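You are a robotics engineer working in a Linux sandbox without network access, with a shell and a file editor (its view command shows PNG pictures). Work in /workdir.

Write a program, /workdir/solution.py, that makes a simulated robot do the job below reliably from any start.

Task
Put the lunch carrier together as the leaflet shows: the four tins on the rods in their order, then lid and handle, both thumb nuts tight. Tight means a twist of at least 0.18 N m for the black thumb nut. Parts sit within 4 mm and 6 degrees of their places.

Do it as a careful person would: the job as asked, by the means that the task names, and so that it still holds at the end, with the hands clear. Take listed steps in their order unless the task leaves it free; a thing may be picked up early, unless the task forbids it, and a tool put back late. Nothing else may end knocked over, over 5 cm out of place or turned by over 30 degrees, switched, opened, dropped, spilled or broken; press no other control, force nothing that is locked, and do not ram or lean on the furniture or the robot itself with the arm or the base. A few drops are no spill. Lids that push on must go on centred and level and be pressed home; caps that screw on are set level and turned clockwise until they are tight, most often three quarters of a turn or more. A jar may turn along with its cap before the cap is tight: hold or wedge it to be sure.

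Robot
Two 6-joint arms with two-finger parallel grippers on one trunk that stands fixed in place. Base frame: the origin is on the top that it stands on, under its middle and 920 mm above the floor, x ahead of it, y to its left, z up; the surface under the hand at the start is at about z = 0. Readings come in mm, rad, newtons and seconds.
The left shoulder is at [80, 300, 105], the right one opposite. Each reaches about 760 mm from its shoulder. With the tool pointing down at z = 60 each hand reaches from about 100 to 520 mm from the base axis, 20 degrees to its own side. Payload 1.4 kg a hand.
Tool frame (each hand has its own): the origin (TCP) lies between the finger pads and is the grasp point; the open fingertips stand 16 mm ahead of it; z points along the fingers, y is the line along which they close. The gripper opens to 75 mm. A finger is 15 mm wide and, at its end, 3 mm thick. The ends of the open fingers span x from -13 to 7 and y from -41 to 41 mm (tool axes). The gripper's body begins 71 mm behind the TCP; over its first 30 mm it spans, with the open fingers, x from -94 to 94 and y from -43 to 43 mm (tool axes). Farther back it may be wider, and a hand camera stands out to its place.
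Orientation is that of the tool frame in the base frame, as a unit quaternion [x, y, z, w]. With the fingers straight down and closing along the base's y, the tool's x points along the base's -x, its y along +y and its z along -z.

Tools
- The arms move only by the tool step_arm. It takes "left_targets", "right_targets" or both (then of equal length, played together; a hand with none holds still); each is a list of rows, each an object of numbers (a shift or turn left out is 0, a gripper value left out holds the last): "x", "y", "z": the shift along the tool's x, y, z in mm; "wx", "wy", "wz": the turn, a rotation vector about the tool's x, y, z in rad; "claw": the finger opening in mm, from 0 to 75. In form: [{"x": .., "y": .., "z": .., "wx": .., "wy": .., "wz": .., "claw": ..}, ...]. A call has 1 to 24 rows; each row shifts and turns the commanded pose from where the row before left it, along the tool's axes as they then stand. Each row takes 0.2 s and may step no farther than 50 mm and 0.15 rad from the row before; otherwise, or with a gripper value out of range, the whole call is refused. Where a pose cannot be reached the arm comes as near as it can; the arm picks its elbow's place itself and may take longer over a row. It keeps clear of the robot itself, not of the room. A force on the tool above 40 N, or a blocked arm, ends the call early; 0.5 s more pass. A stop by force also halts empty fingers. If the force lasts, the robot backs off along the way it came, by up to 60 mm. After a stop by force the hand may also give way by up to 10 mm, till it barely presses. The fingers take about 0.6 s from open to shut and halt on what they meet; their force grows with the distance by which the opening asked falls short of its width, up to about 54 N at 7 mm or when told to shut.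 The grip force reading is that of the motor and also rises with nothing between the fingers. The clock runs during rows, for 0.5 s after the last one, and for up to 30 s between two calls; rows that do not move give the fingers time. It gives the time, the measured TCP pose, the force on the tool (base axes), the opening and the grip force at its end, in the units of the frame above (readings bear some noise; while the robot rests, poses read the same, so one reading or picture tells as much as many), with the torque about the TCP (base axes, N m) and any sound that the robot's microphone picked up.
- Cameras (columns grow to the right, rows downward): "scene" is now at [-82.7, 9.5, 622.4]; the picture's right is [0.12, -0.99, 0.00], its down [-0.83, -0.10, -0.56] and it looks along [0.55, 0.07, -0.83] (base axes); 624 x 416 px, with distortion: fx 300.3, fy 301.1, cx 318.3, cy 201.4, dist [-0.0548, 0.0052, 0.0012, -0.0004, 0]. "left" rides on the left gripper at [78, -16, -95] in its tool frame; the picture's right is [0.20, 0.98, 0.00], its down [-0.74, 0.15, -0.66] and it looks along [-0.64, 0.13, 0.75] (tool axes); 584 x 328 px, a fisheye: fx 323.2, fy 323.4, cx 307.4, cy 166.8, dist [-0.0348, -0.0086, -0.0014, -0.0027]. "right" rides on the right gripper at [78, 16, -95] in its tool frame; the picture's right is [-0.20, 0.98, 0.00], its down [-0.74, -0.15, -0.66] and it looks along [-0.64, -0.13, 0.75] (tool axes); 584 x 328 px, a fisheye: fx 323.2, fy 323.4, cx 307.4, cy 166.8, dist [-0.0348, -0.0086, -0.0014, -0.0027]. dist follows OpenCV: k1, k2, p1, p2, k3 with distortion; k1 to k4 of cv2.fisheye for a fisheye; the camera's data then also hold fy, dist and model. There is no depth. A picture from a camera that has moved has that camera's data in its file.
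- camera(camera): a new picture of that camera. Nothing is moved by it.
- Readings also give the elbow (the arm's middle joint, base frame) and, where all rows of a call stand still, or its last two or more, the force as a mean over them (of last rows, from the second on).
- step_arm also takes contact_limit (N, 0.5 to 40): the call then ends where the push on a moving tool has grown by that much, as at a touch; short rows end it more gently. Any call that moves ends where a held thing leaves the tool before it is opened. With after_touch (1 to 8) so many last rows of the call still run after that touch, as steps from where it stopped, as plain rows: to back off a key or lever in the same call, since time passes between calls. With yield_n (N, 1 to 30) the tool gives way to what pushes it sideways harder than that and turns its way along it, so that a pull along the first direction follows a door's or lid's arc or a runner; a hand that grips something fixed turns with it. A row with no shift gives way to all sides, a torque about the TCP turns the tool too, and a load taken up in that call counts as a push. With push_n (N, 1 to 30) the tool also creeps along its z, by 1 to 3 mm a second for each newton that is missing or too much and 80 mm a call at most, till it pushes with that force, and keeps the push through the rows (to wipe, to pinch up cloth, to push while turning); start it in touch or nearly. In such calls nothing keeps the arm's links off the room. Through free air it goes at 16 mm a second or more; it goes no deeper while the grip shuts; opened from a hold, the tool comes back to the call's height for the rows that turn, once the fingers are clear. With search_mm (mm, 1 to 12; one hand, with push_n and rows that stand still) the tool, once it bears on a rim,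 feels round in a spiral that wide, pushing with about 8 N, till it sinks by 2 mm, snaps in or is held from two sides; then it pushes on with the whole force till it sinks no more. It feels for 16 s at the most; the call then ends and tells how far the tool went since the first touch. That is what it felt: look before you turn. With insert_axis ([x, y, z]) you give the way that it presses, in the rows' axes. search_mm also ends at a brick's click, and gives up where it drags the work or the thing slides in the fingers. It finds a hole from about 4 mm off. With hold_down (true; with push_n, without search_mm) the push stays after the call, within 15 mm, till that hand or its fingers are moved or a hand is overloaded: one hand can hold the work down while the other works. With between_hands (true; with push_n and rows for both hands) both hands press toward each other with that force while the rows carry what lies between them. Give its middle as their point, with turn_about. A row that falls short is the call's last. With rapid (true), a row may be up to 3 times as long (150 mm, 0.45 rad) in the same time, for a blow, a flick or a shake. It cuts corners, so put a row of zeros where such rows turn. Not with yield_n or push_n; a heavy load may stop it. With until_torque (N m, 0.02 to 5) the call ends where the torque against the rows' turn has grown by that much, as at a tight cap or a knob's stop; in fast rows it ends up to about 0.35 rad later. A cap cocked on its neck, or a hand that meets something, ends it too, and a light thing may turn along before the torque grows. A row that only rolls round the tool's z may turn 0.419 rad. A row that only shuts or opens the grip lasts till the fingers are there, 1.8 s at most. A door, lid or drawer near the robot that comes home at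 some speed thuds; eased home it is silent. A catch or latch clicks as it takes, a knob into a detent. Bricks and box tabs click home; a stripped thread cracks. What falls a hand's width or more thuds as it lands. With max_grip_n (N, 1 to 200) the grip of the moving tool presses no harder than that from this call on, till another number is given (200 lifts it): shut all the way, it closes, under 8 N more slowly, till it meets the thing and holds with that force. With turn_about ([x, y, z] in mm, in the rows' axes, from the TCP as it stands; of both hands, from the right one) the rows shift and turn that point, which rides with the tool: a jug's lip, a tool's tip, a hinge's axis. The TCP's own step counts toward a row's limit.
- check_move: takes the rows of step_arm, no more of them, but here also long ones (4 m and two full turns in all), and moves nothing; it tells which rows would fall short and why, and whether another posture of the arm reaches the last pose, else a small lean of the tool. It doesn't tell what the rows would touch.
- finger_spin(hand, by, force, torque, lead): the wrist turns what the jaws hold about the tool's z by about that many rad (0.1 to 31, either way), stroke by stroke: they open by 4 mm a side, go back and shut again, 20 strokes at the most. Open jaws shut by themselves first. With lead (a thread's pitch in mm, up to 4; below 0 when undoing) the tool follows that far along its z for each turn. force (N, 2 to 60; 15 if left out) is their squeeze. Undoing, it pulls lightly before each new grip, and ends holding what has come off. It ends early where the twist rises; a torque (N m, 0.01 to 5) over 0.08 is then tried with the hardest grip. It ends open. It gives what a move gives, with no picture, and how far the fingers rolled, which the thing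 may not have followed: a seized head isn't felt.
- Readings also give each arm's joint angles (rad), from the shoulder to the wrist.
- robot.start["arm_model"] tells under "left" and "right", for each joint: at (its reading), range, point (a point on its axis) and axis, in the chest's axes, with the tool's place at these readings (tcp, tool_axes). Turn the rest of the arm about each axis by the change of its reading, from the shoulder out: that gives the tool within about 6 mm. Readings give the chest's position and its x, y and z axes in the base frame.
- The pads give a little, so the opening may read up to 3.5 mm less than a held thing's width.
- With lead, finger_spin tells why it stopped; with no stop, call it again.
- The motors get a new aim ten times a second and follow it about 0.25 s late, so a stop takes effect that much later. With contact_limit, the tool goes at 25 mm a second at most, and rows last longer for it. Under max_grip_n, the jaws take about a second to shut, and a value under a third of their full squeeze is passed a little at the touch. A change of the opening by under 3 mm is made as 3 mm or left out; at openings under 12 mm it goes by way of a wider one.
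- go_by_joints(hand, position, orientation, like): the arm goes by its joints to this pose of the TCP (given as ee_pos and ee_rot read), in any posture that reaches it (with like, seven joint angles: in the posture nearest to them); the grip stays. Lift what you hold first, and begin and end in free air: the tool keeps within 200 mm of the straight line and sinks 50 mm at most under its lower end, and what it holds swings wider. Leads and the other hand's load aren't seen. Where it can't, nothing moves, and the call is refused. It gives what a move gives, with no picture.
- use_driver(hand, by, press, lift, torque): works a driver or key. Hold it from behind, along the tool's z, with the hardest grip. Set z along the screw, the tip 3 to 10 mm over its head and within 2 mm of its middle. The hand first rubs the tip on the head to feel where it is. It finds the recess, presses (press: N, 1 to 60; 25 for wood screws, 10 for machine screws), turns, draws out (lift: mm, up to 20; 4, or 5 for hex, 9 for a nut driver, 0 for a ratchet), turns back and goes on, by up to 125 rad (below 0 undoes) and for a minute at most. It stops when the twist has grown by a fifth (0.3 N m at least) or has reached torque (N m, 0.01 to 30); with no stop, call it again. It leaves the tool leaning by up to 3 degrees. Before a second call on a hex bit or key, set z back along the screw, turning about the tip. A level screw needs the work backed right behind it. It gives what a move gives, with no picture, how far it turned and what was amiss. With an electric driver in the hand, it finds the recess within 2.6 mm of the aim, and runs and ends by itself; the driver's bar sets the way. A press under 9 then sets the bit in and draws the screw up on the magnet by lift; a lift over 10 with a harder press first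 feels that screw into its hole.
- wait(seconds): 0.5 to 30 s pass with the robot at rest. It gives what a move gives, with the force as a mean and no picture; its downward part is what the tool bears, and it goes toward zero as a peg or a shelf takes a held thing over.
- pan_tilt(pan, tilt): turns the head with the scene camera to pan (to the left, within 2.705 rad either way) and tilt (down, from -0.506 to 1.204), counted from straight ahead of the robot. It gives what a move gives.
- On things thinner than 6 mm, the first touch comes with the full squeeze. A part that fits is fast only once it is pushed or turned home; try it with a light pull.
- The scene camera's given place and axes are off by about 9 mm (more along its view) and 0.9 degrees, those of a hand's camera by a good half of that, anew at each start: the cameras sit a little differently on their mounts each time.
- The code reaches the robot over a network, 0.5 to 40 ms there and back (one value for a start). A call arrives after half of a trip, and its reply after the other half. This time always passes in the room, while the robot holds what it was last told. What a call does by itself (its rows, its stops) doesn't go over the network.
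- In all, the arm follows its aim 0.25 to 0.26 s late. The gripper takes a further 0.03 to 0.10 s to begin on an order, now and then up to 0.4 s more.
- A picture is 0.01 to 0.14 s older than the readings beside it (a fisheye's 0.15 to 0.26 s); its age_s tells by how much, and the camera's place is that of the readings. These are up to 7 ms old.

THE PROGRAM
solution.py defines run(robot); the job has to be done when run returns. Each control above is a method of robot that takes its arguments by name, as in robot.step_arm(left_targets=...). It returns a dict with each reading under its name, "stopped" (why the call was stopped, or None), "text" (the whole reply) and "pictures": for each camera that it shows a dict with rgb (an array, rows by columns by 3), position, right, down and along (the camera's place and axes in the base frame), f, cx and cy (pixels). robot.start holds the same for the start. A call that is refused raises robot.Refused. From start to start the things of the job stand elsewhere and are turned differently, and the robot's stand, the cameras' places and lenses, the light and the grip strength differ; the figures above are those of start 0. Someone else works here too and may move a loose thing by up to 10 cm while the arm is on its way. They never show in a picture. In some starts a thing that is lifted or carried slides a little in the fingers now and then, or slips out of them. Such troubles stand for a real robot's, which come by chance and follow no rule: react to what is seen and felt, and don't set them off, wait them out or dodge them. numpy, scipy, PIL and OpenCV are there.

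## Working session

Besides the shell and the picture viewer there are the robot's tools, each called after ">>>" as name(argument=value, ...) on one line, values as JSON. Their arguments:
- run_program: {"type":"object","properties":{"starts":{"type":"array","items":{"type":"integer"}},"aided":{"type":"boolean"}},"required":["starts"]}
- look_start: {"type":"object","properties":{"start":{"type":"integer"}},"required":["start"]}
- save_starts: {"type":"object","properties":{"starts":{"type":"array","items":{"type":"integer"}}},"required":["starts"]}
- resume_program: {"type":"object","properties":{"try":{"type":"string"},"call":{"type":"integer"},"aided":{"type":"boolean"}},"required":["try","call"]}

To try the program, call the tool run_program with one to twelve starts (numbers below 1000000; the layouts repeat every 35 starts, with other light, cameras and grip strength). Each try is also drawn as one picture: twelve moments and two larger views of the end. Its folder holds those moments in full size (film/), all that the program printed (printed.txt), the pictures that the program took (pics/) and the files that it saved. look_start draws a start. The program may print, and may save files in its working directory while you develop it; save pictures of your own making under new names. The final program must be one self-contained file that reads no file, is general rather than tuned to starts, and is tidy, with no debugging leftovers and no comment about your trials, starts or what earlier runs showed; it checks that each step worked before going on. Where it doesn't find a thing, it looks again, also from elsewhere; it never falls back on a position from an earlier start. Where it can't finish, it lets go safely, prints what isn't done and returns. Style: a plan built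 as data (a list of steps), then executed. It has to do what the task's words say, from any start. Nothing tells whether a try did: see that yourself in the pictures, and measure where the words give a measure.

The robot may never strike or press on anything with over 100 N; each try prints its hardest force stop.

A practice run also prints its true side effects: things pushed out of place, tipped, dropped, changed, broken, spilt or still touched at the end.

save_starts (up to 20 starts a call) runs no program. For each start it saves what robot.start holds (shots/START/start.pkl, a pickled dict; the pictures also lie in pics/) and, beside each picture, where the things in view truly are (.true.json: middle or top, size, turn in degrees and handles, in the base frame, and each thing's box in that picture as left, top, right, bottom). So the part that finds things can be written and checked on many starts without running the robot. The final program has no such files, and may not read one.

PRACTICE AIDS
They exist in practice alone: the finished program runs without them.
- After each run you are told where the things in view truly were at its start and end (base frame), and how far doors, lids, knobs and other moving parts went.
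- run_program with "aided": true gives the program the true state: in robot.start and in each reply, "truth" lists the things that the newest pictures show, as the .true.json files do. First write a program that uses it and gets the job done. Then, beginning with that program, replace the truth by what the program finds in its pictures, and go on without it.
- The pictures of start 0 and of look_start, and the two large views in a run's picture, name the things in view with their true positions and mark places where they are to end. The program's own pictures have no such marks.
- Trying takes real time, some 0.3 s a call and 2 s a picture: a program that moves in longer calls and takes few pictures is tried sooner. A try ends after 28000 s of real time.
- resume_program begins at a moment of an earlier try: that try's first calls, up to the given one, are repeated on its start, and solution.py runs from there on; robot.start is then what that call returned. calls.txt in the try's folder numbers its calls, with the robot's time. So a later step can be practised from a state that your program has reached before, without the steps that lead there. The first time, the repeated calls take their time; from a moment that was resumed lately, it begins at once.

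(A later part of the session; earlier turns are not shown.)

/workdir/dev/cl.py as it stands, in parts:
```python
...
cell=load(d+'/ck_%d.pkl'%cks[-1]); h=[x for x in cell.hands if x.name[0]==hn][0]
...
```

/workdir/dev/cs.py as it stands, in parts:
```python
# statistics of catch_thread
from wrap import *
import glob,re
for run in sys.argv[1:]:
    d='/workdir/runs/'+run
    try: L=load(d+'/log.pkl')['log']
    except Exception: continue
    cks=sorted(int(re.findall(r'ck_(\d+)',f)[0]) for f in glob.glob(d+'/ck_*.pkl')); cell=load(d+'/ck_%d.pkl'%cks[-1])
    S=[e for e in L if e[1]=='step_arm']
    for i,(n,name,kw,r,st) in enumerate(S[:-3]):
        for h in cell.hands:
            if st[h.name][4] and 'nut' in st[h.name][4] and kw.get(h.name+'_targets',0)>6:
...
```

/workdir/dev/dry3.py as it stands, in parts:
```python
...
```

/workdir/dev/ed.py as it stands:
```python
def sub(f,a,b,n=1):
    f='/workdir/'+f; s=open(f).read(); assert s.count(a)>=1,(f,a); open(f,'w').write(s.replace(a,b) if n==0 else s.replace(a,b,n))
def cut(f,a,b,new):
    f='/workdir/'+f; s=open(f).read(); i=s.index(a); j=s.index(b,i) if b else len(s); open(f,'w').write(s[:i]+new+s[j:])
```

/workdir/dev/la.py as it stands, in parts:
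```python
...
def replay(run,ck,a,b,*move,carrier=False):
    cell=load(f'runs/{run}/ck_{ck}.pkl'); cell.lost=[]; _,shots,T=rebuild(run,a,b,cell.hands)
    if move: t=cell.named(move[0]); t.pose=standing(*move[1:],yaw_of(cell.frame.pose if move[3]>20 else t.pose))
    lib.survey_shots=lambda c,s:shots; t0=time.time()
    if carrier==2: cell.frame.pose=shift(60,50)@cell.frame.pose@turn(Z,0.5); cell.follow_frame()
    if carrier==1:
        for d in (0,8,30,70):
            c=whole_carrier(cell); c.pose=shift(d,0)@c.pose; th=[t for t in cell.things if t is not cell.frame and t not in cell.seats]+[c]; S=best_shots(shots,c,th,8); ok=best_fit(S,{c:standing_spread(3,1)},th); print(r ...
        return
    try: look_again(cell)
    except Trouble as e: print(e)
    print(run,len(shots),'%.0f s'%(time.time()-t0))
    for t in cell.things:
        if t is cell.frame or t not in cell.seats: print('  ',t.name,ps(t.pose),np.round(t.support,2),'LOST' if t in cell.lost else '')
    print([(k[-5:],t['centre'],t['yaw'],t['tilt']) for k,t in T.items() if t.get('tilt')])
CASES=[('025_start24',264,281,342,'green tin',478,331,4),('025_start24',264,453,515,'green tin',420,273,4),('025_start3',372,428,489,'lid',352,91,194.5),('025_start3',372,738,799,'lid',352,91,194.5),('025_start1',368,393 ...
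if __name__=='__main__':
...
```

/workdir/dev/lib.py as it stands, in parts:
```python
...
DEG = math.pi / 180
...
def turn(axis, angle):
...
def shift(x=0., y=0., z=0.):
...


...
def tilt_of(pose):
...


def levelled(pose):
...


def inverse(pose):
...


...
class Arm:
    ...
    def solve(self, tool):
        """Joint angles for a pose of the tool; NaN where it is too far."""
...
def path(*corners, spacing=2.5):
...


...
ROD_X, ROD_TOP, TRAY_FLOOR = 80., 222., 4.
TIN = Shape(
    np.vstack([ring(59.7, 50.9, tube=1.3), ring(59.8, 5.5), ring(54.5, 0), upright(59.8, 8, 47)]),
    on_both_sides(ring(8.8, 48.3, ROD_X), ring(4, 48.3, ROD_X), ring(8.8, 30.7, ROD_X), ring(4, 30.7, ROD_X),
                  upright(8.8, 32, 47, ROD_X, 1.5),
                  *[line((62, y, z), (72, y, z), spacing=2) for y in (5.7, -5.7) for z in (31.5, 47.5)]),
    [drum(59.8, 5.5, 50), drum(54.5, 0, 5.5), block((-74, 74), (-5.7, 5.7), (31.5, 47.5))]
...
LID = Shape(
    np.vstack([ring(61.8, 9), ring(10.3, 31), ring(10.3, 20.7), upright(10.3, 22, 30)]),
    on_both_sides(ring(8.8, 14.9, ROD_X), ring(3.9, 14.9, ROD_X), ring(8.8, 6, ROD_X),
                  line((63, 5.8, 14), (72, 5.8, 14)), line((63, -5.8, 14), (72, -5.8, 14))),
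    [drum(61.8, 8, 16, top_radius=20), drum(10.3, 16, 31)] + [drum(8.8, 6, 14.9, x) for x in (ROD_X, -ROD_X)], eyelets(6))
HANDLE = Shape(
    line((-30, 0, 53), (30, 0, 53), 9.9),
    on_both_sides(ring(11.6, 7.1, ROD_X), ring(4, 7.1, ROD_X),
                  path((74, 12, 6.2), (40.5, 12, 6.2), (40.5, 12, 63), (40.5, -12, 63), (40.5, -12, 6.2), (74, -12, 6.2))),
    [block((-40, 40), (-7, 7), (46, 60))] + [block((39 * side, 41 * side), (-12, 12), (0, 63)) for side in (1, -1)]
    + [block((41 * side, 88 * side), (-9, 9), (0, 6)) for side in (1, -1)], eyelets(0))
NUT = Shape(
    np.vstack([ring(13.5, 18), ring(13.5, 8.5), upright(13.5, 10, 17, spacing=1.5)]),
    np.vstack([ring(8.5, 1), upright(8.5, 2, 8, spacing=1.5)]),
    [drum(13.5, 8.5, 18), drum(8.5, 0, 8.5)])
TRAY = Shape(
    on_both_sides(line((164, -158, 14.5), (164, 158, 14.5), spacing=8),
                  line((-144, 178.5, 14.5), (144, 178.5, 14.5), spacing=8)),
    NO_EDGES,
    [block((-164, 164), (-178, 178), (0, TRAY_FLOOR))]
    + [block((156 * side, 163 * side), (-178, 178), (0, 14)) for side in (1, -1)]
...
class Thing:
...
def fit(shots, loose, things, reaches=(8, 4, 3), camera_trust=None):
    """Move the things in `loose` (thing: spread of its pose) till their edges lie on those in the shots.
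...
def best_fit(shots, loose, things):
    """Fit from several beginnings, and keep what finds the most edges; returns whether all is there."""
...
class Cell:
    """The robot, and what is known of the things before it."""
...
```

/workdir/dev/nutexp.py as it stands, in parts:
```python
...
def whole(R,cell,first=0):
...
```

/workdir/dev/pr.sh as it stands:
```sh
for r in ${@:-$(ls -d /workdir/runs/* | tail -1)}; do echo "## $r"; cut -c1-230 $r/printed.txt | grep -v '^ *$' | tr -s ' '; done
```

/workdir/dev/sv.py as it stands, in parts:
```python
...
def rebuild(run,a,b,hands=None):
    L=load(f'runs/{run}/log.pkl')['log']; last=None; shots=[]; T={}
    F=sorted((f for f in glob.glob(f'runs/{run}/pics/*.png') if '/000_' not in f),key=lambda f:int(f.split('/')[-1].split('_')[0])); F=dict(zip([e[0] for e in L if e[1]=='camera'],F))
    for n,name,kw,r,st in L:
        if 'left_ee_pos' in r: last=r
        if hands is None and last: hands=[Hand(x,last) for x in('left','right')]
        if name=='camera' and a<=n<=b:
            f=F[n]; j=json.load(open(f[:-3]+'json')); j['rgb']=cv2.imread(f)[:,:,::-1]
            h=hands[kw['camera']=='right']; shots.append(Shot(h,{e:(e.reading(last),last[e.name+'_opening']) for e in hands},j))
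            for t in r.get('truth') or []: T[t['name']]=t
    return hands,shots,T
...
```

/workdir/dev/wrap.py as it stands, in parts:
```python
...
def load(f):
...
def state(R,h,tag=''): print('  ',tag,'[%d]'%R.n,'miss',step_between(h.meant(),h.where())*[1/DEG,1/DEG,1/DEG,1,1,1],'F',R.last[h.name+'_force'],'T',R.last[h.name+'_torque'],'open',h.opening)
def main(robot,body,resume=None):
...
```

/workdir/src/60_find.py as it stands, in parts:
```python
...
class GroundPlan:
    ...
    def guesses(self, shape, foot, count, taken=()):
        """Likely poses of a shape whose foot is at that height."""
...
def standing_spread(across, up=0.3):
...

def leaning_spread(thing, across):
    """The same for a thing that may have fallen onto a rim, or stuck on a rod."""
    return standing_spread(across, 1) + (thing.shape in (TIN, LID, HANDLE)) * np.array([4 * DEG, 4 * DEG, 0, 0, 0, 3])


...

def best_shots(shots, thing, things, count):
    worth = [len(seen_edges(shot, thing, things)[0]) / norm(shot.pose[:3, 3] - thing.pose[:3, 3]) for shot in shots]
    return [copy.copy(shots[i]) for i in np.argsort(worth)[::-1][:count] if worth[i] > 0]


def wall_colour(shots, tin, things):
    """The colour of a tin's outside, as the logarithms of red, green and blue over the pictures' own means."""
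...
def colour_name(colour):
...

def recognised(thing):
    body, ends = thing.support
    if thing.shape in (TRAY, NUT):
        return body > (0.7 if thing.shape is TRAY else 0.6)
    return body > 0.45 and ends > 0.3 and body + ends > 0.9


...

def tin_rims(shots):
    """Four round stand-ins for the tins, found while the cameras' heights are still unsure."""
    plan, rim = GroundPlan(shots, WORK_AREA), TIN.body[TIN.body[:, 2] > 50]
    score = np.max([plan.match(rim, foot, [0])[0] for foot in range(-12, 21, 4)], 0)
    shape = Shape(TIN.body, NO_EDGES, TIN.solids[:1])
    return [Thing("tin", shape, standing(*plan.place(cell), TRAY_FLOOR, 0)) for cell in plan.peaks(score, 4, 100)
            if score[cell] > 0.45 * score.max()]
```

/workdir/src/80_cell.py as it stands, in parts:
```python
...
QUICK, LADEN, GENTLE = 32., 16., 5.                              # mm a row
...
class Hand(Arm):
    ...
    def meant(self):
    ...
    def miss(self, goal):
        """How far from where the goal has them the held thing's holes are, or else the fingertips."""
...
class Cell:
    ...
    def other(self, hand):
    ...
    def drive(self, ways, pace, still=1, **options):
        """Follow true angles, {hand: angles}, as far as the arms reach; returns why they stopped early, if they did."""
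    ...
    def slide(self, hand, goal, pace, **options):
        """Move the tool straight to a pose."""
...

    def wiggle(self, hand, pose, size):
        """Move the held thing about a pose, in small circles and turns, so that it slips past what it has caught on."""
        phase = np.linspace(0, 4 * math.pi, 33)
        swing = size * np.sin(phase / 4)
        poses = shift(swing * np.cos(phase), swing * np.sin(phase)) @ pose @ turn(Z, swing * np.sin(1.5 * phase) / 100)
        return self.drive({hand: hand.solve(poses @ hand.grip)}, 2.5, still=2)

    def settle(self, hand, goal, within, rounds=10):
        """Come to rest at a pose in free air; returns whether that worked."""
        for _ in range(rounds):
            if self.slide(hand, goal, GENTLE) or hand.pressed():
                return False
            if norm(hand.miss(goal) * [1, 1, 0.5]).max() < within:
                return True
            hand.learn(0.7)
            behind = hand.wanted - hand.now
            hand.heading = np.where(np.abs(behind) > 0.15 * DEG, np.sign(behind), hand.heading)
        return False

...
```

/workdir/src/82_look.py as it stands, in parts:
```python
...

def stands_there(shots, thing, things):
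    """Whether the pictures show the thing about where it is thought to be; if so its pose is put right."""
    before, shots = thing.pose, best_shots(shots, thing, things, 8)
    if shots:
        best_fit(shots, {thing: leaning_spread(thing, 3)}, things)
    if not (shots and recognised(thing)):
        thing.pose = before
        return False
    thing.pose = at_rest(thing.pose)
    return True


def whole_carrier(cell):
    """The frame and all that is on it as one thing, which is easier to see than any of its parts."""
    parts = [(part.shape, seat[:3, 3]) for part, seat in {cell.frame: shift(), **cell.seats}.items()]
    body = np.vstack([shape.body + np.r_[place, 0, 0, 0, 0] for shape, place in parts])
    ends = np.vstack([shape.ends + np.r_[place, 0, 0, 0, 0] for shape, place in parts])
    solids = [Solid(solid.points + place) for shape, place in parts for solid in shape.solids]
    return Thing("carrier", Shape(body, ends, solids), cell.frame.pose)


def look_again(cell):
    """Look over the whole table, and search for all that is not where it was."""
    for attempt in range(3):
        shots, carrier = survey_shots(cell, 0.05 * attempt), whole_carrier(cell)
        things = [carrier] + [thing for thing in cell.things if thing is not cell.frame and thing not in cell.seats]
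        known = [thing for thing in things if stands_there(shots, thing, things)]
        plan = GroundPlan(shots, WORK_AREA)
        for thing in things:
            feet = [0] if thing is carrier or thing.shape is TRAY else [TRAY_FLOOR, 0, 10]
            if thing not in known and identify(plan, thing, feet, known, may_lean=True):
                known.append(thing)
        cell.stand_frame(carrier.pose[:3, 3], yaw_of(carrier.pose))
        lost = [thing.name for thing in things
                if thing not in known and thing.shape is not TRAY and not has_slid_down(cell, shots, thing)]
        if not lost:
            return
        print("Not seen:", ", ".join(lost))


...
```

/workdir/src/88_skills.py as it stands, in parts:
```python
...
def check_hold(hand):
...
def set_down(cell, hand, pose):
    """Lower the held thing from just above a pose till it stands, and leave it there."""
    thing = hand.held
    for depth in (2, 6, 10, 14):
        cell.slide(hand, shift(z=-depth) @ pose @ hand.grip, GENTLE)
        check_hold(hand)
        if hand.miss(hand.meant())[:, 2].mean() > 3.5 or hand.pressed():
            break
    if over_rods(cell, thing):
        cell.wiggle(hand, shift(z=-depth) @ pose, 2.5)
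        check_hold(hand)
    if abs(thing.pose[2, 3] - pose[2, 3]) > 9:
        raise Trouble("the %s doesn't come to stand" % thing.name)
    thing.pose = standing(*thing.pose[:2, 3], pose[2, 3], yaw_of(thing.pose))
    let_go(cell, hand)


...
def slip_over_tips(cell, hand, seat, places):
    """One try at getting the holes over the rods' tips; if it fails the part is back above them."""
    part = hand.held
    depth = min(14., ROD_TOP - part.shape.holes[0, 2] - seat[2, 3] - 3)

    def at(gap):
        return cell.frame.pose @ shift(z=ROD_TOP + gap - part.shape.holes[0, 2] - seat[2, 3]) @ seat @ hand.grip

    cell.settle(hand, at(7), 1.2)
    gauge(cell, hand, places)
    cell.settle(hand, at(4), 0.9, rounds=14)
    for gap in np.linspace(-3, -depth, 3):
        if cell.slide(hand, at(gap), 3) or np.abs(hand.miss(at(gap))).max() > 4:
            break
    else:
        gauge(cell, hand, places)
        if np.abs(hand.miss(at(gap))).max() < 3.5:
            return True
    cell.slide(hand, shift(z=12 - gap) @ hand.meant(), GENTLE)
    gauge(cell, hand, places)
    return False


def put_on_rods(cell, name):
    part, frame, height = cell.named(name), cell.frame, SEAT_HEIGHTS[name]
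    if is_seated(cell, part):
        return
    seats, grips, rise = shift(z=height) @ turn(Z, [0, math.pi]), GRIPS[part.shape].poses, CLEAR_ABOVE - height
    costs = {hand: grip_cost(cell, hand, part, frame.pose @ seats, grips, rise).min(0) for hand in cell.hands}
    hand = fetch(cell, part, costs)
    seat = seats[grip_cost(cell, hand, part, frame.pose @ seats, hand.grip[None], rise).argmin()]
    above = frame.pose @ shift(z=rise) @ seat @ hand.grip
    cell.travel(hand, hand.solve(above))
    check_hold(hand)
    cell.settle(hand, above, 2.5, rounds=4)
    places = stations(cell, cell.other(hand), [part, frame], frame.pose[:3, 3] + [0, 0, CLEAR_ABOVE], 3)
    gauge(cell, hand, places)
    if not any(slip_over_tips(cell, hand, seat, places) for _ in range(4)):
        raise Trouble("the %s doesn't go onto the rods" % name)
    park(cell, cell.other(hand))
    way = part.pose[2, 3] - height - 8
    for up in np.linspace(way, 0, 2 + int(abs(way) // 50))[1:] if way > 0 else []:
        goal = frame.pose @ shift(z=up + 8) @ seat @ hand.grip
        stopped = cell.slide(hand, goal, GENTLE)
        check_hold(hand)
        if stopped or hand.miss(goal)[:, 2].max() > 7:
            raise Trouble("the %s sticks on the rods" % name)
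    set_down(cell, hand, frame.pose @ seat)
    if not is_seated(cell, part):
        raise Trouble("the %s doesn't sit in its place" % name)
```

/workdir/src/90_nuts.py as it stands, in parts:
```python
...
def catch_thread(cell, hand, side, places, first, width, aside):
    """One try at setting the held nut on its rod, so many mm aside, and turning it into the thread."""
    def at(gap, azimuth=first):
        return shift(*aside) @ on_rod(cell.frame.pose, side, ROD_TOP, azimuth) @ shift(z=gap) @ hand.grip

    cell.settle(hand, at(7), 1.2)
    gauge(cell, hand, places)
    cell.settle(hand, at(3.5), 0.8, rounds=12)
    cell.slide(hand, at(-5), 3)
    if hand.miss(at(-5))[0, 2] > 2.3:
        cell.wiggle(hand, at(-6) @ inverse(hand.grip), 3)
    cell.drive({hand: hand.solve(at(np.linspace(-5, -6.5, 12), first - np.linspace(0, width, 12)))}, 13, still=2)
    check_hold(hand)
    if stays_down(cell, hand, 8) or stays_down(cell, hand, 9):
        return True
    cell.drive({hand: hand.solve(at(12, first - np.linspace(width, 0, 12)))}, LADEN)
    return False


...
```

>>> resume_program(try="025_start3", call=372, aided=true)

```text
start 3: the program ran to its end; ended at 1303 s after 249 calls; force stops 0; side effects: none; picture: runs/026_start3/film.png
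truly, at the start (base frame, mm): lunch carrier frame middle [400.0, 87.0, 111.0], turned -151.0 degrees; blue bean tin middle [486.0, 464.0, 30.0], turned -100.0 degrees; white rice tin middle [312.0, -276.0, 30.0], turned -93.0 degrees; red stew tin middle [274.0, 504.0, 30.0], turned -103.0 degrees; green salad tin middle [355.0, 356.0, 30.0], turned -101.0 degrees; lunch carrier lid middle [492.0, -277.0, 20.0], turned -87.0 degrees; carrying handle middle [478.0, -112.0, 36.0], turned 0.0 degrees; black thumb nut middle [338.0, -98.0, 13.0], turned 90.0 degrees; black thumb nut middle [288.0, -156.0, 13.0], turned 90.0 degrees; carrier parts tray middle [412.0, -217.0, 7.0], turned -90.0 degrees; food tin tray middle [367.0, 420.0, 7.0], turned -101.0 degrees; leaflet middle [736.0, -169.0, 133.0], turned -85.0 degrees
truly, at the end (base frame, mm): lunch carrier frame middle [348.0, 97.0, 111.0], turned -108.0 degrees; blue bean tin middle [347.0, 97.0, 32.0], turned -108.0 degrees; white rice tin middle [348.0, 96.0, 79.0], turned -109.0 degrees; red stew tin middle [348.0, 96.0, 126.0], turned -107.0 degrees; green salad tin middle [349.0, 96.0, 173.0], turned -109.0 degrees; lunch carrier lid middle [348.0, 98.0, 210.0], turned -108.0 degrees; carrying handle middle [348.0, 95.0, 240.0], turned 72.0 degrees; black thumb nut middle [338.0, -98.0, 13.0], turned 90.0 degrees; black thumb nut middle [288.0, -156.0, 13.0], turned 90.0 degrees; food tin tray middle [367.0, 420.0, 7.0], turned -101.0 degrees
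, ('andle', [349.0, 95.0, 240.0], 72.0, 2)]
   fit#27 [619] handle (352.5 90.7 209.5 yaw 70.81 tilt 0.12) moved [ 0.  -0.1  0.5] [-2.8  2.7 -1. ] sup 0.64 0.78 0.72  
   fit#28 [621] handle (352.4 90.8 209.0 yaw 70.78 tilt 0.21) moved [-0.  -0.1 -0. ] [-0.   0.  -0.1] sup 0.71 0.79 0.76  
Done: put the handle on the rods
== checkpoint 621 put the handle on the rods t=1303 real=648 cpu=62 mem=482
```

```bash
cd /workdir; bash dev/pr.sh runs/026_start3 | cut -c1-200 | grep -v "nut\|tray"
```

```text
## runs/026_start3
 fit#0 [376] lid (491.0 -284.0 3.7 yaw 92.05 tilt 0.38) moved [ 0.3 -0.3 0. ] [-1.2 0.8 0.4] sup 0.71 0.56 0.64 
 fit#1 [379] lid (491.5 -283.7 3.9 yaw 92.41 tilt 0.77) moved [ 0.2 -0.2 0.4] [ 0.5 0.2 -0.1] sup 0.71 0.47 0.60 
 fit#2 [395] lid (351.8 91.6 234.2 yaw 69.77 tilt 1.26) moved [-1.1 0.3 -1. ] [-0.6 0.2 -0.3] sup 0.45 0.46 0.46 [ 0.5 -0.4 14.3 0.6 2.4 17.7]
 fit#2 [395] frame (352.6 90.9 2.2 yaw 70.77 tilt 0.00) moved [0. 0. 0.1] [-0.6 -0.4 1.9] sup 0.00 0.57 0.56 
 fit#3 [405] lid (353.8 91.1 227.0 yaw 71.67 tilt 0.49) moved [ 0.4 -0.1 0.6] [1.3 0.5 0.4] sup 0.49 0.45 0.47 [ 0.1 0.7 9.2 0.1 -1.8 7.8]
 fit#3 [405] frame (353.2 91.2 2.5 yaw 70.78 tilt 0.00) moved [-0. 0. 0.] [0.6 0.3 0.3] sup 0.00 0.56 0.55 
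 fit#4 [420] lid (353.3 91.1 206.2 yaw 70.30 tilt 0.87) moved [ 0.4 -0.4 -0.2] [-0.9 0.3 -0.3] sup 0.53 0.44 0.48 [ 0.3 -1.3 -10.3 0.3 -0.4 -12.4]
 fit#4 [420] frame (352.3 91.1 1.5 yaw 70.64 tilt 0.00) moved [-0. 0. -0.1] [-0.9 -0.1 -0.9] sup 0.00 0.51 0.50 
 fit#5 [427] lid (353.9 91.0 231.8 yaw 70.38 tilt 1.00) moved [ 0.3 -0.2 0.1] [ 1.2 -0.3 0. ] sup 0.48 0.49 0.49 [-0. -1.8 14.7 -0. -0.2 12.4]
 fit#5 [427] frame (352.8 91.3 2.2 yaw 70.94 tilt 0.00) moved [-0. 0. 0.3] [0.5 0.2 0.7] sup 0.00 0.55 0.54 
 fit#6 [436] lid (351.9 91.0 227.0 yaw 71.03 tilt 0.53) moved [-0.1 -0.4 -0.2] [-1.2 0.4 -0.2] sup 0.58 0.47 0.52 [-0.3 0.4 9. -0.3 0.5 8.4]
 fit#6 [436] frame (352.3 91.1 2.3 yaw 71.07 tilt 0.00) moved [-0. 0. 0.1] [-0.5 -0.1 0. ] sup 0.00 0.59 0.58 
 fit#7 [447] lid (352.7 92.6 203.7 yaw 70.72 tilt 0.47) moved [-0. 0.1 0. ] [ 0.6 -0. -0.2] sup 0.58 0.45 0.51 [ 1.1 -0.4 -14.5 1.1 0.2 -15.2]
 fit#7 [447] frame (352.3 91.5 2.5 yaw 70.91 tilt 0.00) moved [-0. 0. -0.2] [-0. 0.4 0.3] sup 0.00 0.46 0.46 
 T before [('r lid', [349.0, 97.0, 210.0], -109.0, 1), ('andle', [478.0, -112.0, 36.0], 0.0, 0)]
 before [453] miss [ 0.33 -0.28 -0.53 0.87 0.03 4.04] F [2.5, 4.0, 6.8] T [-0.22, 0.03, 0.02] open 20.3
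 after [455] miss [ 0.39 -0.5 0.25 0.08 1.44 2.8 ] F [2.4, 4.4, 7.9] T [-0.06, 0.06, -0.01] open 20.3
 T after [('r lid', [349.0, 98.0, 210.0], -108.0, 0), ('andle', [478.0, -112.0, 36.0], 0.0, 0)]
 fit#8 [460] lid (351.4 92.2 195.6 yaw 71.78 tilt 0.54) moved [ 0.3 -0.5 0.6] [-1.2 -1. -1.5] sup 0.62 0.37 0.51 
 fit#9 [462] lid (351.6 92.7 195.7 yaw 71.89 tilt 0.75) moved [ 0. -0.2 0.1] [0.2 0.4 0.4] sup 0.66 0.40 0.54 
Done: put the lid on the rods
== checkpoint 462 put the lid on the rods t=976 real=249 cpu=19 mem=468
 fit#10 [464] handle (484.2 -120.3 2.9 yaw -1.03 tilt 0.10) moved [0.1 0.1 0. ] [ 5. -1.6 -0.3] sup 0.57 0.75 0.70 
 fit#11 [467] handle (484.6 -120.3 3.5 yaw -0.91 tilt 0.18) moved [0. 0.1 0.1] [ 0.3 -0. 0.8] sup 0.54 0.75 0.71 
 [473] ['stopped in row 5 (right hand): the held thing left the tool; the commanded pose is now the measured one']
Could not put the handle on the rods: the right arm stopped on its way: stopped in row 5 (right hand): the held thing left the tool; the commanded pose is now the measured one
While putting back: the fingers don't hold the handle
 fit#12 [540] carrier (352.6 92.2 1.8 yaw 71.19 tilt 0.00) moved [-0. 0. 0.3] [ 0.3 0.7 -0.8] sup 0.59 0.45 0.53 
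 fit#13 [540] handle (482.3 -100.6 -5.8 yaw 6.46 tilt 14.88) moved [14. 4.9 -0.6] [ -2.1 -13.4 -9.8] sup 0.45 0.40 0.41 
 fit#18 [542] handle (485.1 -104.2 2.1 yaw 2.97 tilt 0.09) moved [ 0.1 -0. -0.8] [ 1.1 1.5 -0.8] sup 0.51 0.79 0.70 
 fit#19 [545] handle (485.4 -104.1 2.4 yaw 3.10 tilt 0.21) moved [ 0.1 -0.1 0.1] [0.3 0.1 0.6] sup 0.49 0.76 0.68 
 fit#20 [559] handle (205.1 -74.1 0.2 yaw 67.46 tilt 0.11) moved [ 0.1 0. -0. ] [ 5.3 -3.2 0.2] sup 0.77 0.70 0.72 
 fit#21 [561] handle (205.0 -75.1 0.7 yaw 67.73 tilt 0.18) moved [-0.1 0.2 0.3] [-0.3 -0.9 0.3] sup 0.82 0.69 0.73 
 fit#22 [566] handle (204.7 -75.6 -0.5 yaw 67.07 tilt 0.15) moved [-0.1 -0. -0.6] [-0.2 -0.3 -1. ] sup 0.57 0.79 0.70 
 fit#23 [569] handle (205.4 -76.1 -0.8 yaw 66.94 tilt 0.12) moved [-0.1 -0.1 -0.1] [ 0.6 -0.4 -0. ] sup 0.51 0.81 0.69 
 fit#24 [584] handle (343.5 95.6 238.8 yaw 71.78 tilt 7.77) moved [3. 6.8 0.4] [-7.7 2. 2.7] sup 0.54 0.67 0.66 [ 0.4 10.7 15.8 0.5 6.7 13.9]
 fit#24 [584] frame (351.6 92.2 2.0 yaw 70.37 tilt 0.00) moved [ 0. 0. -0.8] [-1. 0. 0.2] sup 0.58 0.56 0.57 
 fit#25 [594] handle (352.2 92.1 230.4 yaw 70.11 tilt 0.12) moved [-0.1 0.1 -0.1] [ 0.6 0.4 -0.2] sup 0.48 0.66 0.65 [ 0.2 -0.7 7. 0.2 1.3 7.1]
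 fit#25 [594] frame (352.5 91.8 1.3 yaw 70.81 tilt 0.00) moved [-0. 0. 0.4] [ 0.9 -0.4 -0.7] sup 0.59 0.62 0.62 
 fit#26 [607] handle (351.9 90.8 212.0 yaw 70.84 tilt 0.38) moved [0.4 0.1 0.1] [-0.1 0. -0.6] sup 0.53 0.70 0.68 [ -0.9 -0.3 -11.5 -0.9 -1.3 -12.4]
 fit#26 [607] frame (351.4 91.8 1.9 yaw 70.47 tilt 0.00) moved [-0. 0. -0.3] [-1. 0. 0.6] sup 0.55 0.57 0.57 
 T before [('r lid', [349.0, 98.0, 210.0], -108.0, 0), ('andle', [348.0, 96.0, 240.0], 71.0, 1)]
 before [612] miss [-0.39 -0.9 -0.34 1.44 -1.4 3.99] F [0.2, -1.4, 6.1] T [0.13, 0.15, 0.12] open 18.7
 after [614] miss [-0.77 -1.22 -0.17 2.73 -3.05 4.24] F [3.3, -1.0, 2.1] T [-0.12, -0.03, -0.02] open 18.7
 T after [('r lid', [348.0, 98.0, 210.0], -108.0, 0), ('andle', [349.0, 95.0, 240.0], 72.0, 2)]
 fit#27 [619] handle (352.5 90.7 209.5 yaw 70.81 tilt 0.12) moved [ 0. -0.1 0.5] [-2.8 2.7 -1. ] sup 0.64 0.78 0.72 
 fit#28 [621] handle (352.4 90.8 209.0 yaw 70.78 tilt 0.21) moved [-0. -0.1 -0. ] [-0. 0. -0.1] sup 0.71 0.79 0.76 
Done: put the handle on the rods
== checkpoint 621 put the handle on the rods t=1303 real=648 cpu=62 mem=482
```

```bash
cd /workdir && export OMP_NUM_THREADS=1 && python3 dev/cl.py 026_start3 406 415 r | grep -v cam; PYTHONPATH=dev python3 - <<'E'
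from ed import *
sub('src/88_skills.py','''        if cell.slide(hand, at(gap), 3) or np.abs(hand.miss(at(gap))).max() > 4:
''','''        if cell.ease_down(hand, at(gap), 2) or np.abs(hand.miss(at(gap))).max() > 4:
''')
cut('src/80_cell.py','    def wiggle(','    def settle','''    def wiggle(self, hand, size):
        """Move the held thing in small circles and turns, so that it slips past an edge that it has caught on."""
        phase, pose = np.linspace(0, 4 * math.pi, 33), hand.meant() @ inverse(hand.grip)
        swing = size * np.sin(phase / 4)
        poses = shift(swing * np.cos(phase), swing * np.sin(phase)) @ pose @ turn(Z, swing * np.sin(1.5 * phase) / 100)
        return self.drive({hand: hand.solve(poses @ hand.grip)}, 2.5, still=2)

    def ease_down(self, hand, goal, slack):
        """Lower the held thing, with a wiggle if it stays higher than the slack allows."""
        stopped = self.slide(hand, goal, 3)
        return stopped if stopped or hand.miss(goal)[:, 2].max() < slack else self.wiggle(hand, 2.7)

''')
sub('src/80_cell.py','def wiggle(self, hand, size):','def wiggle(self, hand):')
sub('src/80_cell.py','swing = size * np','swing = 2.7 * np')
sub('src/80_cell.py','self.wiggle(hand, 2.7)','self.wiggle(hand)')
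sub('src/88_skills.py','cell.wiggle(hand, shift(z=-depth) @ pose, 2.5)','cell.wiggle(hand)')
sub('src/90_nuts.py','''    cell.slide(hand, at(-5), 3)
    if hand.miss(at(-5))[0, 2] > 2.3:
        cell.wiggle(hand, at(-6) @ inverse(hand.grip), 3)
''','''    cell.ease_down(hand, at(-5.5), 2.7)
''')
sub('src/90_nuts.py','np.linspace(-5, -6.5, 12)','np.linspace(-5.5, -6.5, 12)')
sub('src/88_skills.py','''        stopped = cell.slide(hand, goal, GENTLE)
        check_hold(hand)
        if stopped or hand.miss(goal)[:, 2].max() > 7:''','''        stopped = cell.ease_down(hand, goal, 5, GENTLE)
        check_hold(hand)
        if stopped or hand.miss(goal)[:, 2].max() > 7:''')
sub('src/80_cell.py','def ease_down(self, hand, goal, slack):','def ease_down(self, hand, goal, slack, pace=3.):')
sub('src/80_cell.py','self.slide(hand, goal, 3)\n        return stopped if','self.slide(hand, goal, pace)\n        return stopped if')
# level first
cut('src/82_look.py','def stands_there(','def whole_carrier','''def stands_there(shots, thing, things):
    """Whether the pictures show the thing about where it is thought to be; if so its pose is put right."""
    before, rivals = thing.pose, []
    for pose, spread in ((levelled(before), standing_spread(3, 1)), (before, leaning_spread(3)))[:1 + can_lean(thing)]:
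        thing.pose = pose
        views = best_shots(shots, thing, things, 8)
        if views:
            best_fit(views, {thing: spread}, things)
            rivals.append(copy.copy(thing))
    thing.pose = before
    return choose_pose(thing, rivals)


''')
cut('src/60_find.py','def leaning_spread(','def best_shots','''def leaning_spread(across):
    return np.array([4 * DEG, 4 * DEG, across / 80, across, across, 4])


def can_lean(thing):
    """Whether it may come to rest aslant, on a tray's rim or stuck on a rod."""
    return thing.shape in (TIN, LID, HANDLE)


''')
cut('src/60_find.py','def recognised(','def tin_rims','''def likeness(thing):
    """How much better than just enough the last fit has matched the thing; a slant takes more proof."""
    body, ends = thing.support
    if thing.shape in (TRAY, NUT):
        return body - (0.7 if thing.shape is TRAY else 0.6)
    if body < 0.45 or ends < 0.3:
        return -1.
    return body + ends - 0.9 - min(0.15, 0.04 * tilt_of(thing.pose) / DEG)


def choose_pose(thing, rivals):
    """Give the thing the pose of the likeliest of these fits; returns whether any is good enough."""
    best = max(rivals, key=likeness, default=None)
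    if best is None or likeness(best) <= 0:
        return False
    thing.pose = levelled(best.pose) if tilt_of(best.pose) < 2.5 * DEG else best.pose
    return True


def identify(plan, thing, feet, known, aslant=False):
    """Put the thing where the pictures show its shape best, away from the known things; False if nowhere."""
    taken, rivals = [other for other in known if (other.shape is TRAY) == (thing.shape is TRAY)], []
    ways = [(standing_spread(3), (6, 3))] + aslant * [(leaning_spread(5), (12, 8, 5, 3))]
    for pose in (pose for foot in feet for pose in plan.guesses(thing.shape, foot, 12 if thing.shape is NUT else 6, taken)):
        for spread, reaches in ways:
            rival = Thing(thing.name, thing.shape, pose)
            shots = best_shots(plan.shots, rival, known + [rival], 8)
            if shots:
                fit(shots, {rival: spread}, known + [rival], reaches)
            if likeness(rival) > 0 and (thing.shape is not TIN
                                        or thing.name.startswith(colour_name(wall_colour(shots, rival, known + [rival])))):
                rivals.append(rival)
    return choose_pose(thing, rivals)


''')
sub('src/82_look.py','identify(plan, thing, feet, known, may_lean=True)','identify(plan, thing, feet, known, can_lean(thing))')
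sub('src/82_look.py','[0] if thing is carrier or thing.shape is TRAY else [TRAY_FLOOR, 0, 10]','[0] if thing is carrier or thing.shape is TRAY else [TRAY_FLOOR, 0] + can_lean(thing) * [10]')
sub('dev/la.py',",'LOST' if t in cell.lost else ''","")
sub('dev/la.py',"('025_start1',368,393,456)","('026_start3',462,478,540)")
E
python3 dev/build.py; grep -n "recognised\|at_rest" src/*;  python3 dev/la.py | grep -v "nut\|tray"
```

```text
406 3 at [346.9  85.6 256.3] az 41 miss [-0.8 -0.8  1.7] F [-3 -7 -6] Tz 0.08 o 20.3 
407 2 at [346.7  86.7 254.6] az 42 miss [-1.   0.2  0.1] F [-4 -6 -5] Tz -0.04 o 20.3 
408 2 at [346.7  84.8 251.7] az 41 miss [-1.  -1.6 -2.8] F [4 5 4] Tz 0.1 o 20.3 
409 2 at [348.5  87.3 255. ] az 41 miss [0.8 0.9 0.5] F [-4 -6 -6] Tz 0.06 o 20.3 
410 2 at [348.   87.6 255. ] az 42 miss [0.3 1.2 0.5] F [3 3 3] Tz -0.05 o 20.3 
411 2 at [348.1  86.5 254.3] az 41 miss [ 0.4 -0.  -0.3] F [2 4 2] Tz 0.01 o 20.3 
412 5 at [348.2  86.3 247.5] az 41 miss [ 0.5 -0.1  0. ] F [5 8 4] Tz 0.04 o 20.3 
413 4 at [348.3  86.2 241.9] az 41 miss [ 0.6 -0.3 -0.1] F [4 8 4] Tz 0.05 o 20.3 
414 4 at [348.2  86.2 239. ] az 41 miss [ 0.5 -0.2  2.5] F [3 5 5] Tz 0.1 o 20.3 
025_start24 28 42 s
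   green tin (412.4 272.6 9.5 yaw 76.00 tilt 6.68) [0.14 0.15]
   lid (421.7 -247.9 3.7 yaw 98.67 tilt 0.00) [0.81 0.66]
   frame (426.1 106.2 2.0 yaw 91.98 tilt 0.00) [0.54 0.78]
   handle (389.6 -84.9 3.4 yaw 5.71 tilt 0.00) [0.72 0.76]
[('d tin', [418.0, 275.0, 36.0], -104.0, 7)]
025_start24 28 18 s
   green tin (421.0 261.4 10.2 yaw 70.23 tilt 7.48) [0.74 0.61]
   lid (421.8 -247.9 3.8 yaw 98.63 tilt 0.00) [0.81 0.68]
   frame (426.4 106.2 2.0 yaw 91.99 tilt 0.00) [0.54 0.78]
   handle (390.1 -84.9 3.4 yaw 5.66 tilt 0.00) [0.72 0.76]
[('d tin', [427.0, 264.0, 37.0], -110.0, 8)]
025_start3 28 15 s
   lid (351.9 92.5 200.4 yaw 72.14 tilt 5.23) [0.72 0.59]
   frame (352.3 91.1 2.3 yaw 71.00 tilt 0.00) [0.61 0.7 ]
   handle (479.0 -118.5 3.1 yaw -1.00 tilt 0.00) [0.82 0.77]
[('r lid', [348.0, 97.0, 215.0], -107.0, 5)]
025_start3 28 14 s
   lid (352.3 93.0 200.4 yaw 72.24 tilt 5.17) [0.74 0.56]
   frame (351.8 90.6 2.5 yaw 70.82 tilt 0.00) [0.61 0.7 ]
   handle (479.3 -118.5 3.2 yaw -0.94 tilt 0.00) [0.84 0.78]
[('r lid', [348.0, 97.0, 215.0], -107.0, 5)]
026_start3 28 151 s
   frame (352.3 91.5 2.5 yaw 70.91 tilt 0.00) [0.   0.46]
   handle (479.2 -118.7 3.1 yaw -1.03 tilt 0.00) [0.13 0.11]
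[]
```

```bash
cd /workdir && export OMP_NUM_THREADS=1 && PYTHONPATH=dev python3 - <<'E'
from ed import *
cut('dev/sv.py',"    L=load(f'runs","    for n,name","    L=load(f'runs/{run}/log.pkl'); F=L['pics']; L=L['log']; last=None; shots=[]; T={}\n")
E
python3 -c "
import sys; sys.path.insert(0,'dev')
from la import *
replay(*CASES[-1])"; ls runs/026_start3/pics | sed -n '1,4p;$p'; ls runs/026_start3/pics | wc -l; grep -c camera runs/026_start3/calls.txt
```

```text
026_start3 28 12 s
   frame (352.6 92.2 1.8 yaw 71.19 tilt 0.00) [0.   0.46]
   handle (484.0 -105.6 3.0 yaw 3.78 tilt 0.00) [0.76 0.76]
   first nut (339.9 -103.4 3.9 yaw 0.00 tilt 0.00) [0.84 0.79]
   second nut (288.9 -160.6 4.1 yaw 0.00 tilt 0.00) [0.85 0.81]
   tray (412.0 -222.6 -0.9 yaw 89.22 tilt 0.00) [0.91 0.  ]
   tray (375.1 416.3 -0.7 yaw 78.54 tilt 0.00) [0.89 0.  ]
[]
419_left.json
419_left.png
423_right.json
423_right.png
676_left.png
166
204
```

```bash
cd /workdir && export OMP_NUM_THREADS=1 && cat > solution.py <<'E'
import sys; sys.path.insert(0,'/workdir/dev')
from nutexp import *
def body(R,cell):
    w=Cell.wiggle
    def wig(c,h):
        state(R,h,'before'); r=w(c,h); state(R,h,'after'); return r
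    Cell.wiggle=wig
    whole(R,cell,9)
def run(robot): main(robot,body,('025_start1',552))
E
cp dev/lib.py bak/lib_027.py; (python3 dev/dry3.py 1 8 10 19 20 34 7 0 29 9 22 > /tmp/dry3.txt 2>&1 &)
```

```text
(no output)
```

>>> resume_program(try="025_start1", call=552, aided=true)

```text
start 1: the program ran to its end; ended at 2103 s after 446 calls; force stops 0; side effects: none; picture: runs/027_start1/film.png
truly, at the start (base frame, mm): lunch carrier frame middle [359.0, 202.0, 111.0], turned -85.0 degrees; blue bean tin middle [523.0, 622.0, 30.0], turned -73.0 degrees; white rice tin middle [268.0, -139.0, 30.0], turned -92.0 degrees; red stew tin middle [315.0, 563.0, 30.0], turned -76.0 degrees; green salad tin middle [454.0, 467.0, 30.0], turned -74.0 degrees; lunch carrier lid middle [448.0, -138.0, 20.0], turned -87.0 degrees; carrying handle middle [432.0, 27.0, 36.0], turned 0.0 degrees; black thumb nut middle [292.0, 39.0, 13.0], turned 90.0 degrees; black thumb nut middle [242.0, -20.0, 13.0], turned 90.0 degrees; carrier parts tray middle [368.0, -79.0, 7.0], turned -90.0 degrees; food tin tray middle [437.0, 530.0, 7.0], turned -74.0 degrees; leaflet middle [731.0, -48.0, 133.0], turned -105.0 degrees
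truly, at the end (base frame, mm): lunch carrier frame middle [365.0, 214.0, 111.0], turned -97.0 degrees; blue bean tin middle [365.0, 214.0, 32.0], turned -98.0 degrees; white rice tin middle [365.0, 214.0, 79.0], turned -97.0 degrees; red stew tin middle [365.0, 215.0, 126.0], turned -97.0 degrees; green salad tin middle [364.0, 215.0, 173.0], turned -97.0 degrees; lunch carrier lid middle [366.0, 214.0, 209.0], turned -97.0 degrees; carrying handle middle [365.0, 213.0, 239.0], turned -98.0 degrees; black thumb nut middle [375.0, 294.0, 222.0], turned -7.0 degrees; black thumb nut middle [355.0, 135.0, 222.0], turned -69.0 degrees; food tin tray middle [437.0, 530.0, 7.0], turned -74.0 degrees; red tape gun middle [294.0, -751.0, 29.0], turned 10.0 degrees
truly, parts that move: brown carton left top flap turns from 90 (shut) to 0 (open) degrees: 0 at the start, 0 to 0 on the way, 0 at the end; brown carton left wall turns from 90 (shut) to 0 (open) degrees: 2 at the start, 2 to 2 on the way, 2 at the end
2.4] o25.3 | r left-1.70 b-2.3 off[-5.  -1.2] o25.3 yaw 84.6 TRUE (374 291 222 y9 t0) (361 132 222 y-53 t0)
  S [989] lim 0.22 l 7:23 16:36 | r 5:35 17:43 -> loose []
Done: tighten both nuts
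== checkpoint 989 tighten both nuts t=2080 real=2808 cpu=63 mem=463
Done: take the hands clear
== checkpoint 998 take the hands clear t=2103 real=2832 cpu=65 mem=463
base [np.float64(0.12), np.float64(0.08)]
```

```bash
cd /workdir && export OMP_NUM_THREADS=1; bash dev/pr.sh runs/027_start1 | cut -c1-200 | head -24; python3 dev/cs.py 027_start1; cat /tmp/dry3.txt
```

```text
## runs/027_start1
 fit#0 [555] second nut (250.1 -17.7 3.6 yaw -0.00 tilt 0.08) moved [ 0.1 0. -0. ] [-1.4 0.2 -0.5] sup 0.61 0.65 0.62 
 fit#1 [558] second nut (249.9 -17.3 3.9 yaw 0.01 tilt 0.15) moved [0. 0. 0.] [-0.2 0.4 0.4] sup 0.57 0.72 0.60 
 fit#2 [575] second nut (371.8 124.4 242.3 yaw 65.46 tilt 0.78) moved [-1. -0.2 -0. ] [-0.5 -0.7 -0.3] sup 0.53 0.51 0.52 [ 0.4 2.7 17.2]
 fit#2 [575] frame (367.1 204.0 3.1 yaw 95.33 tilt 0.00) moved [-0. 0. 0.8] [ 0.8 -0.1 -0.6] sup 0.27 0.63 0.62 
 fit#3 [583] second nut (374.7 126.2 233.9 yaw 65.27 tilt 1.08) moved [ 0.4 -0.8 -0. ] [ 0.5 1.6 -0.3] sup 0.54 0.62 0.57 [2.1 0.1 8.7]
 fit#3 [583] frame (367.7 203.8 3.2 yaw 95.25 tilt 0.00) moved [-0. 0. -0.1] [ 0.6 -0.2 0.1] sup 0.27 0.59 0.58 
Done: start the right nut
== checkpoint 593 start the right nut t=1330 real=167 cpu=16 mem=463
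 fit#4 [599] carrier (369.7 203.2 2.1 yaw 94.93 tilt 0.47) moved [-0.1 -0.5 -0.3] [ 2.1 -0.6 -1.1] sup 0.56 0.38 0.47 
 fit#5 [602] carrier (371.6 202.3 1.8 yaw 95.06 tilt 0.68) moved [-0.1 -0.1 0.1] [ 1.5 -0.8 -0.2] sup 0.51 0.44 0.47 
 fit#6 [607] carrier (365.9 205.9 1.2 yaw 94.30 tilt 0.27) moved [ 0.3 -0. -1. ] [-1.8 2.1 -2. ] sup 0.64 0.42 0.53 
 fit#7 [610] carrier (365.5 207.2 1.8 yaw 94.42 tilt 0.44) moved [0.1 0.3 0.1] [-0.3 1.3 1.3] sup 0.63 0.41 0.52 
turners [('left', 55, -8, 50), ('right', 85, 85, 50)]
 fit#8 [614] carrier (369.1 203.9 1.7 yaw 93.83 tilt 0.09) moved [-0.1 -0. -0.1] [ 1. -0.8 -1.5] sup 0.43 0.50 0.47 
 fit#9 [615] carrier (368.9 209.6 3.1 yaw 95.40 tilt 0.45) moved [ 0.4 -0. 1.5] [ 0.8 4.9 -0.1] sup 0.41 0.43 0.42 
 G [616] l left4.50 b1.0 off[1.1 0.5] o25.8 | r left4.50 b2.2 off[0.8 1.5] o25.3 yaw 93.9 TRUE (352 282 228 y90 t0) (366 122 228 y41 t0)
 S [618] lim 0.30 l 50:0 | r 50:0 -> loose ['l', 'r']
 fit#10 [620] carrier (368.3 202.6 1.8 yaw 92.57 tilt 0.05) moved [ 0. 0. -1.3] [-0.6 -0.6 -1.4] sup 0.45 0.46 0.45 
 fit#11 [621] carrier (368.6 209.6 4.3 yaw 93.36 tilt 1.08) moved [ 1.1 -0.1 -0.5] [-0.4 6.3 1.2] sup 0.42 0.41 0.42 
 G [622] l left4.36 b1.3 off[ 2.2 -0.8] o25.3 | r left4.36 b-0.7 off[-0.5 -1.3] o25.5 yaw 93.9 TRUE (354 280 228 y40 t0) (363 121 228 y-8 t0)
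 S [624] lim 0.30 l 51:1 | r 51:-2 -> loose ['l', 'r']
 fit#12 [626] carrier (370.0 203.1 1.8 yaw 93.22 tilt 0.06) moved [-0. -0.1 -1. ] [ 0.7 -0.4 -1.4] sup 0.44 0.51 0.48 
 fit#13 [627] carrier (369.4 208.5 3.3 yaw 94.04 tilt 0.83) moved [ 0.8 -0. -0.2] [0.1 5. 0.1] sup 0.41 0.40 0.41 
1 [410 232] fr:l fr:l bl:l [m6 28s approach] <Could not put the blue tin on the rods: no clear way for the left arm> aside <While putting back: no clear way for the left arm> <Could not put the blue tin on the rods: no clear way for the left arm> aside <While putting back: no clear way for the left arm> <Could not put the blue tin on the rods: no clear way for the left arm> aside <While putting back: no clear way for the left arm> <Could not put the blue tin on the rods: no clear way for the left arm> FAIL | 87s robot 238s cpu
8 [410 242] fr:l fr:l bl:l aside bl:l wh:l aside wh:l re:l [m17 9s put_on_rods] gr:l [m17 13s put_on_rods] li:r aside li:l ha:l aside ha:l nu:l w30 nu:l w20 W60 | 943s robot 108s cpu
10 [410 245] fr:l fr:l bl:l wh:r aside wh:l re:l gr:l [m17 9s put_on_rods] li:r aside li:l ha:l aside ha:l nu:l w35 nu:l w20 W60 | 931s robot 94s cpu
19 [339 289] fr:l fr:l fr:l fr:l fr:l <Could not stand the frame within reach of both hands: the frame can't be stood so that both rods are in reach> fr:l fr:l fr:l fr:l fr:l <Could not stand the frame within reach of both hands: the frame can't be stood so that both rods are in reach> fr:l fr:l fr:l fr:l fr:l <Could not stand the frame within reach of both hands: the frame can't be stood so that both rods are in reach> fr:l fr:l fr:l fr:l fr:l <Could not stand the frame within reach of both hands: the frame can't be stood so that both rods are in reach> FAIL | 647s robot 78s cpu
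20 [340 202] fr:l fr:l fr:l fr:l fr:l <Could not stand the frame within reach of both hands: the frame can't be stood so that both rods are in reach> fr:l fr:l fr:l fr:l fr:l <Could not stand the frame within reach of both hands: the frame can't be stood so that both rods are in reach> fr:l fr:l fr:l fr:l fr:l <Could not stand the frame within reach of both hands: the frame can't be stood so that both rods are in reach> fr:l fr:l fr:l fr:l fr:l <Could not stand the frame within reach of both hands: the frame can't be stood so that both rods are in reach> FAIL | 642s robot 91s cpu
34 [373 169] fr:l bl:l wh:l re:l gr:l li:r aside li:l ha:l nu:l w45 nu:r w45 W70 | 780s robot 101s cpu
7 [388 177] fr:l fr:l bl:l aside bl:l wh:l re:l [m11 15s put_on_rods] gr:l [m17 10s put_on_rods] li:r aside li:l ha:r aside ha:l nu:l w45 nu:r w45 W70 | 922s robot 125s cpu
0 [386 165] fr:l fr:l bl:l wh:r aside wh:l re:l gr:l [m17 8s put_on_rods] li:r aside li:l ha:r aside ha:l nu:l w45 nu:r w45 W70 | 955s robot 110s cpu
29 [352 190] bl:l aside bl:l wh:r aside wh:l re:l gr:l li:r aside li:l ha:r aside ha:l nu:l w45 nu:r w45 W60 | 919s robot 103s cpu
9 [423 138] fr:l bl:l [m17 8s put_on_rods] wh:r aside wh:l re:l gr:l li:r aside li:l ha:r aside ha:l nu:l w45 nu:r w45 W75 | 917s robot 100s cpu
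22 [370 140] fr:l fr:r bl:l wh:r aside wh:l re:l [m17 11s put_on_rods] gr:l li:r aside li:l ha:l nu:l w45 nu:r w45 W80 | 901s robot 99s cpu
```

```bash
cd /workdir && export OMP_NUM_THREADS=1; python3 dev/top.py 1 20 19 8
```

```text
1 [410. 232.] 90.0 50.0
   [390. 235.] -105
   [410. 232.] -90
20 [410. 238.] 90.0 50.0
   [337. 286.] -156
   [341. 199.] 149
   [337. 285.] -156
   [341. 199.] 149
   [337. 285.] -156
the frame can't be stood so that both rods are in reach
19 [388. 239.] 90.0 50.0
   [319. 199.] 150
   [315. 285.] -155
   [319. 199.] 150
   [315. 285.] -155
   [319. 199.] 150
the frame can't be stood so that both rods are in reach
8 [410. 242.] 90.0 50.0
   [426. 244.] 101
   [410. 242.] 90
```

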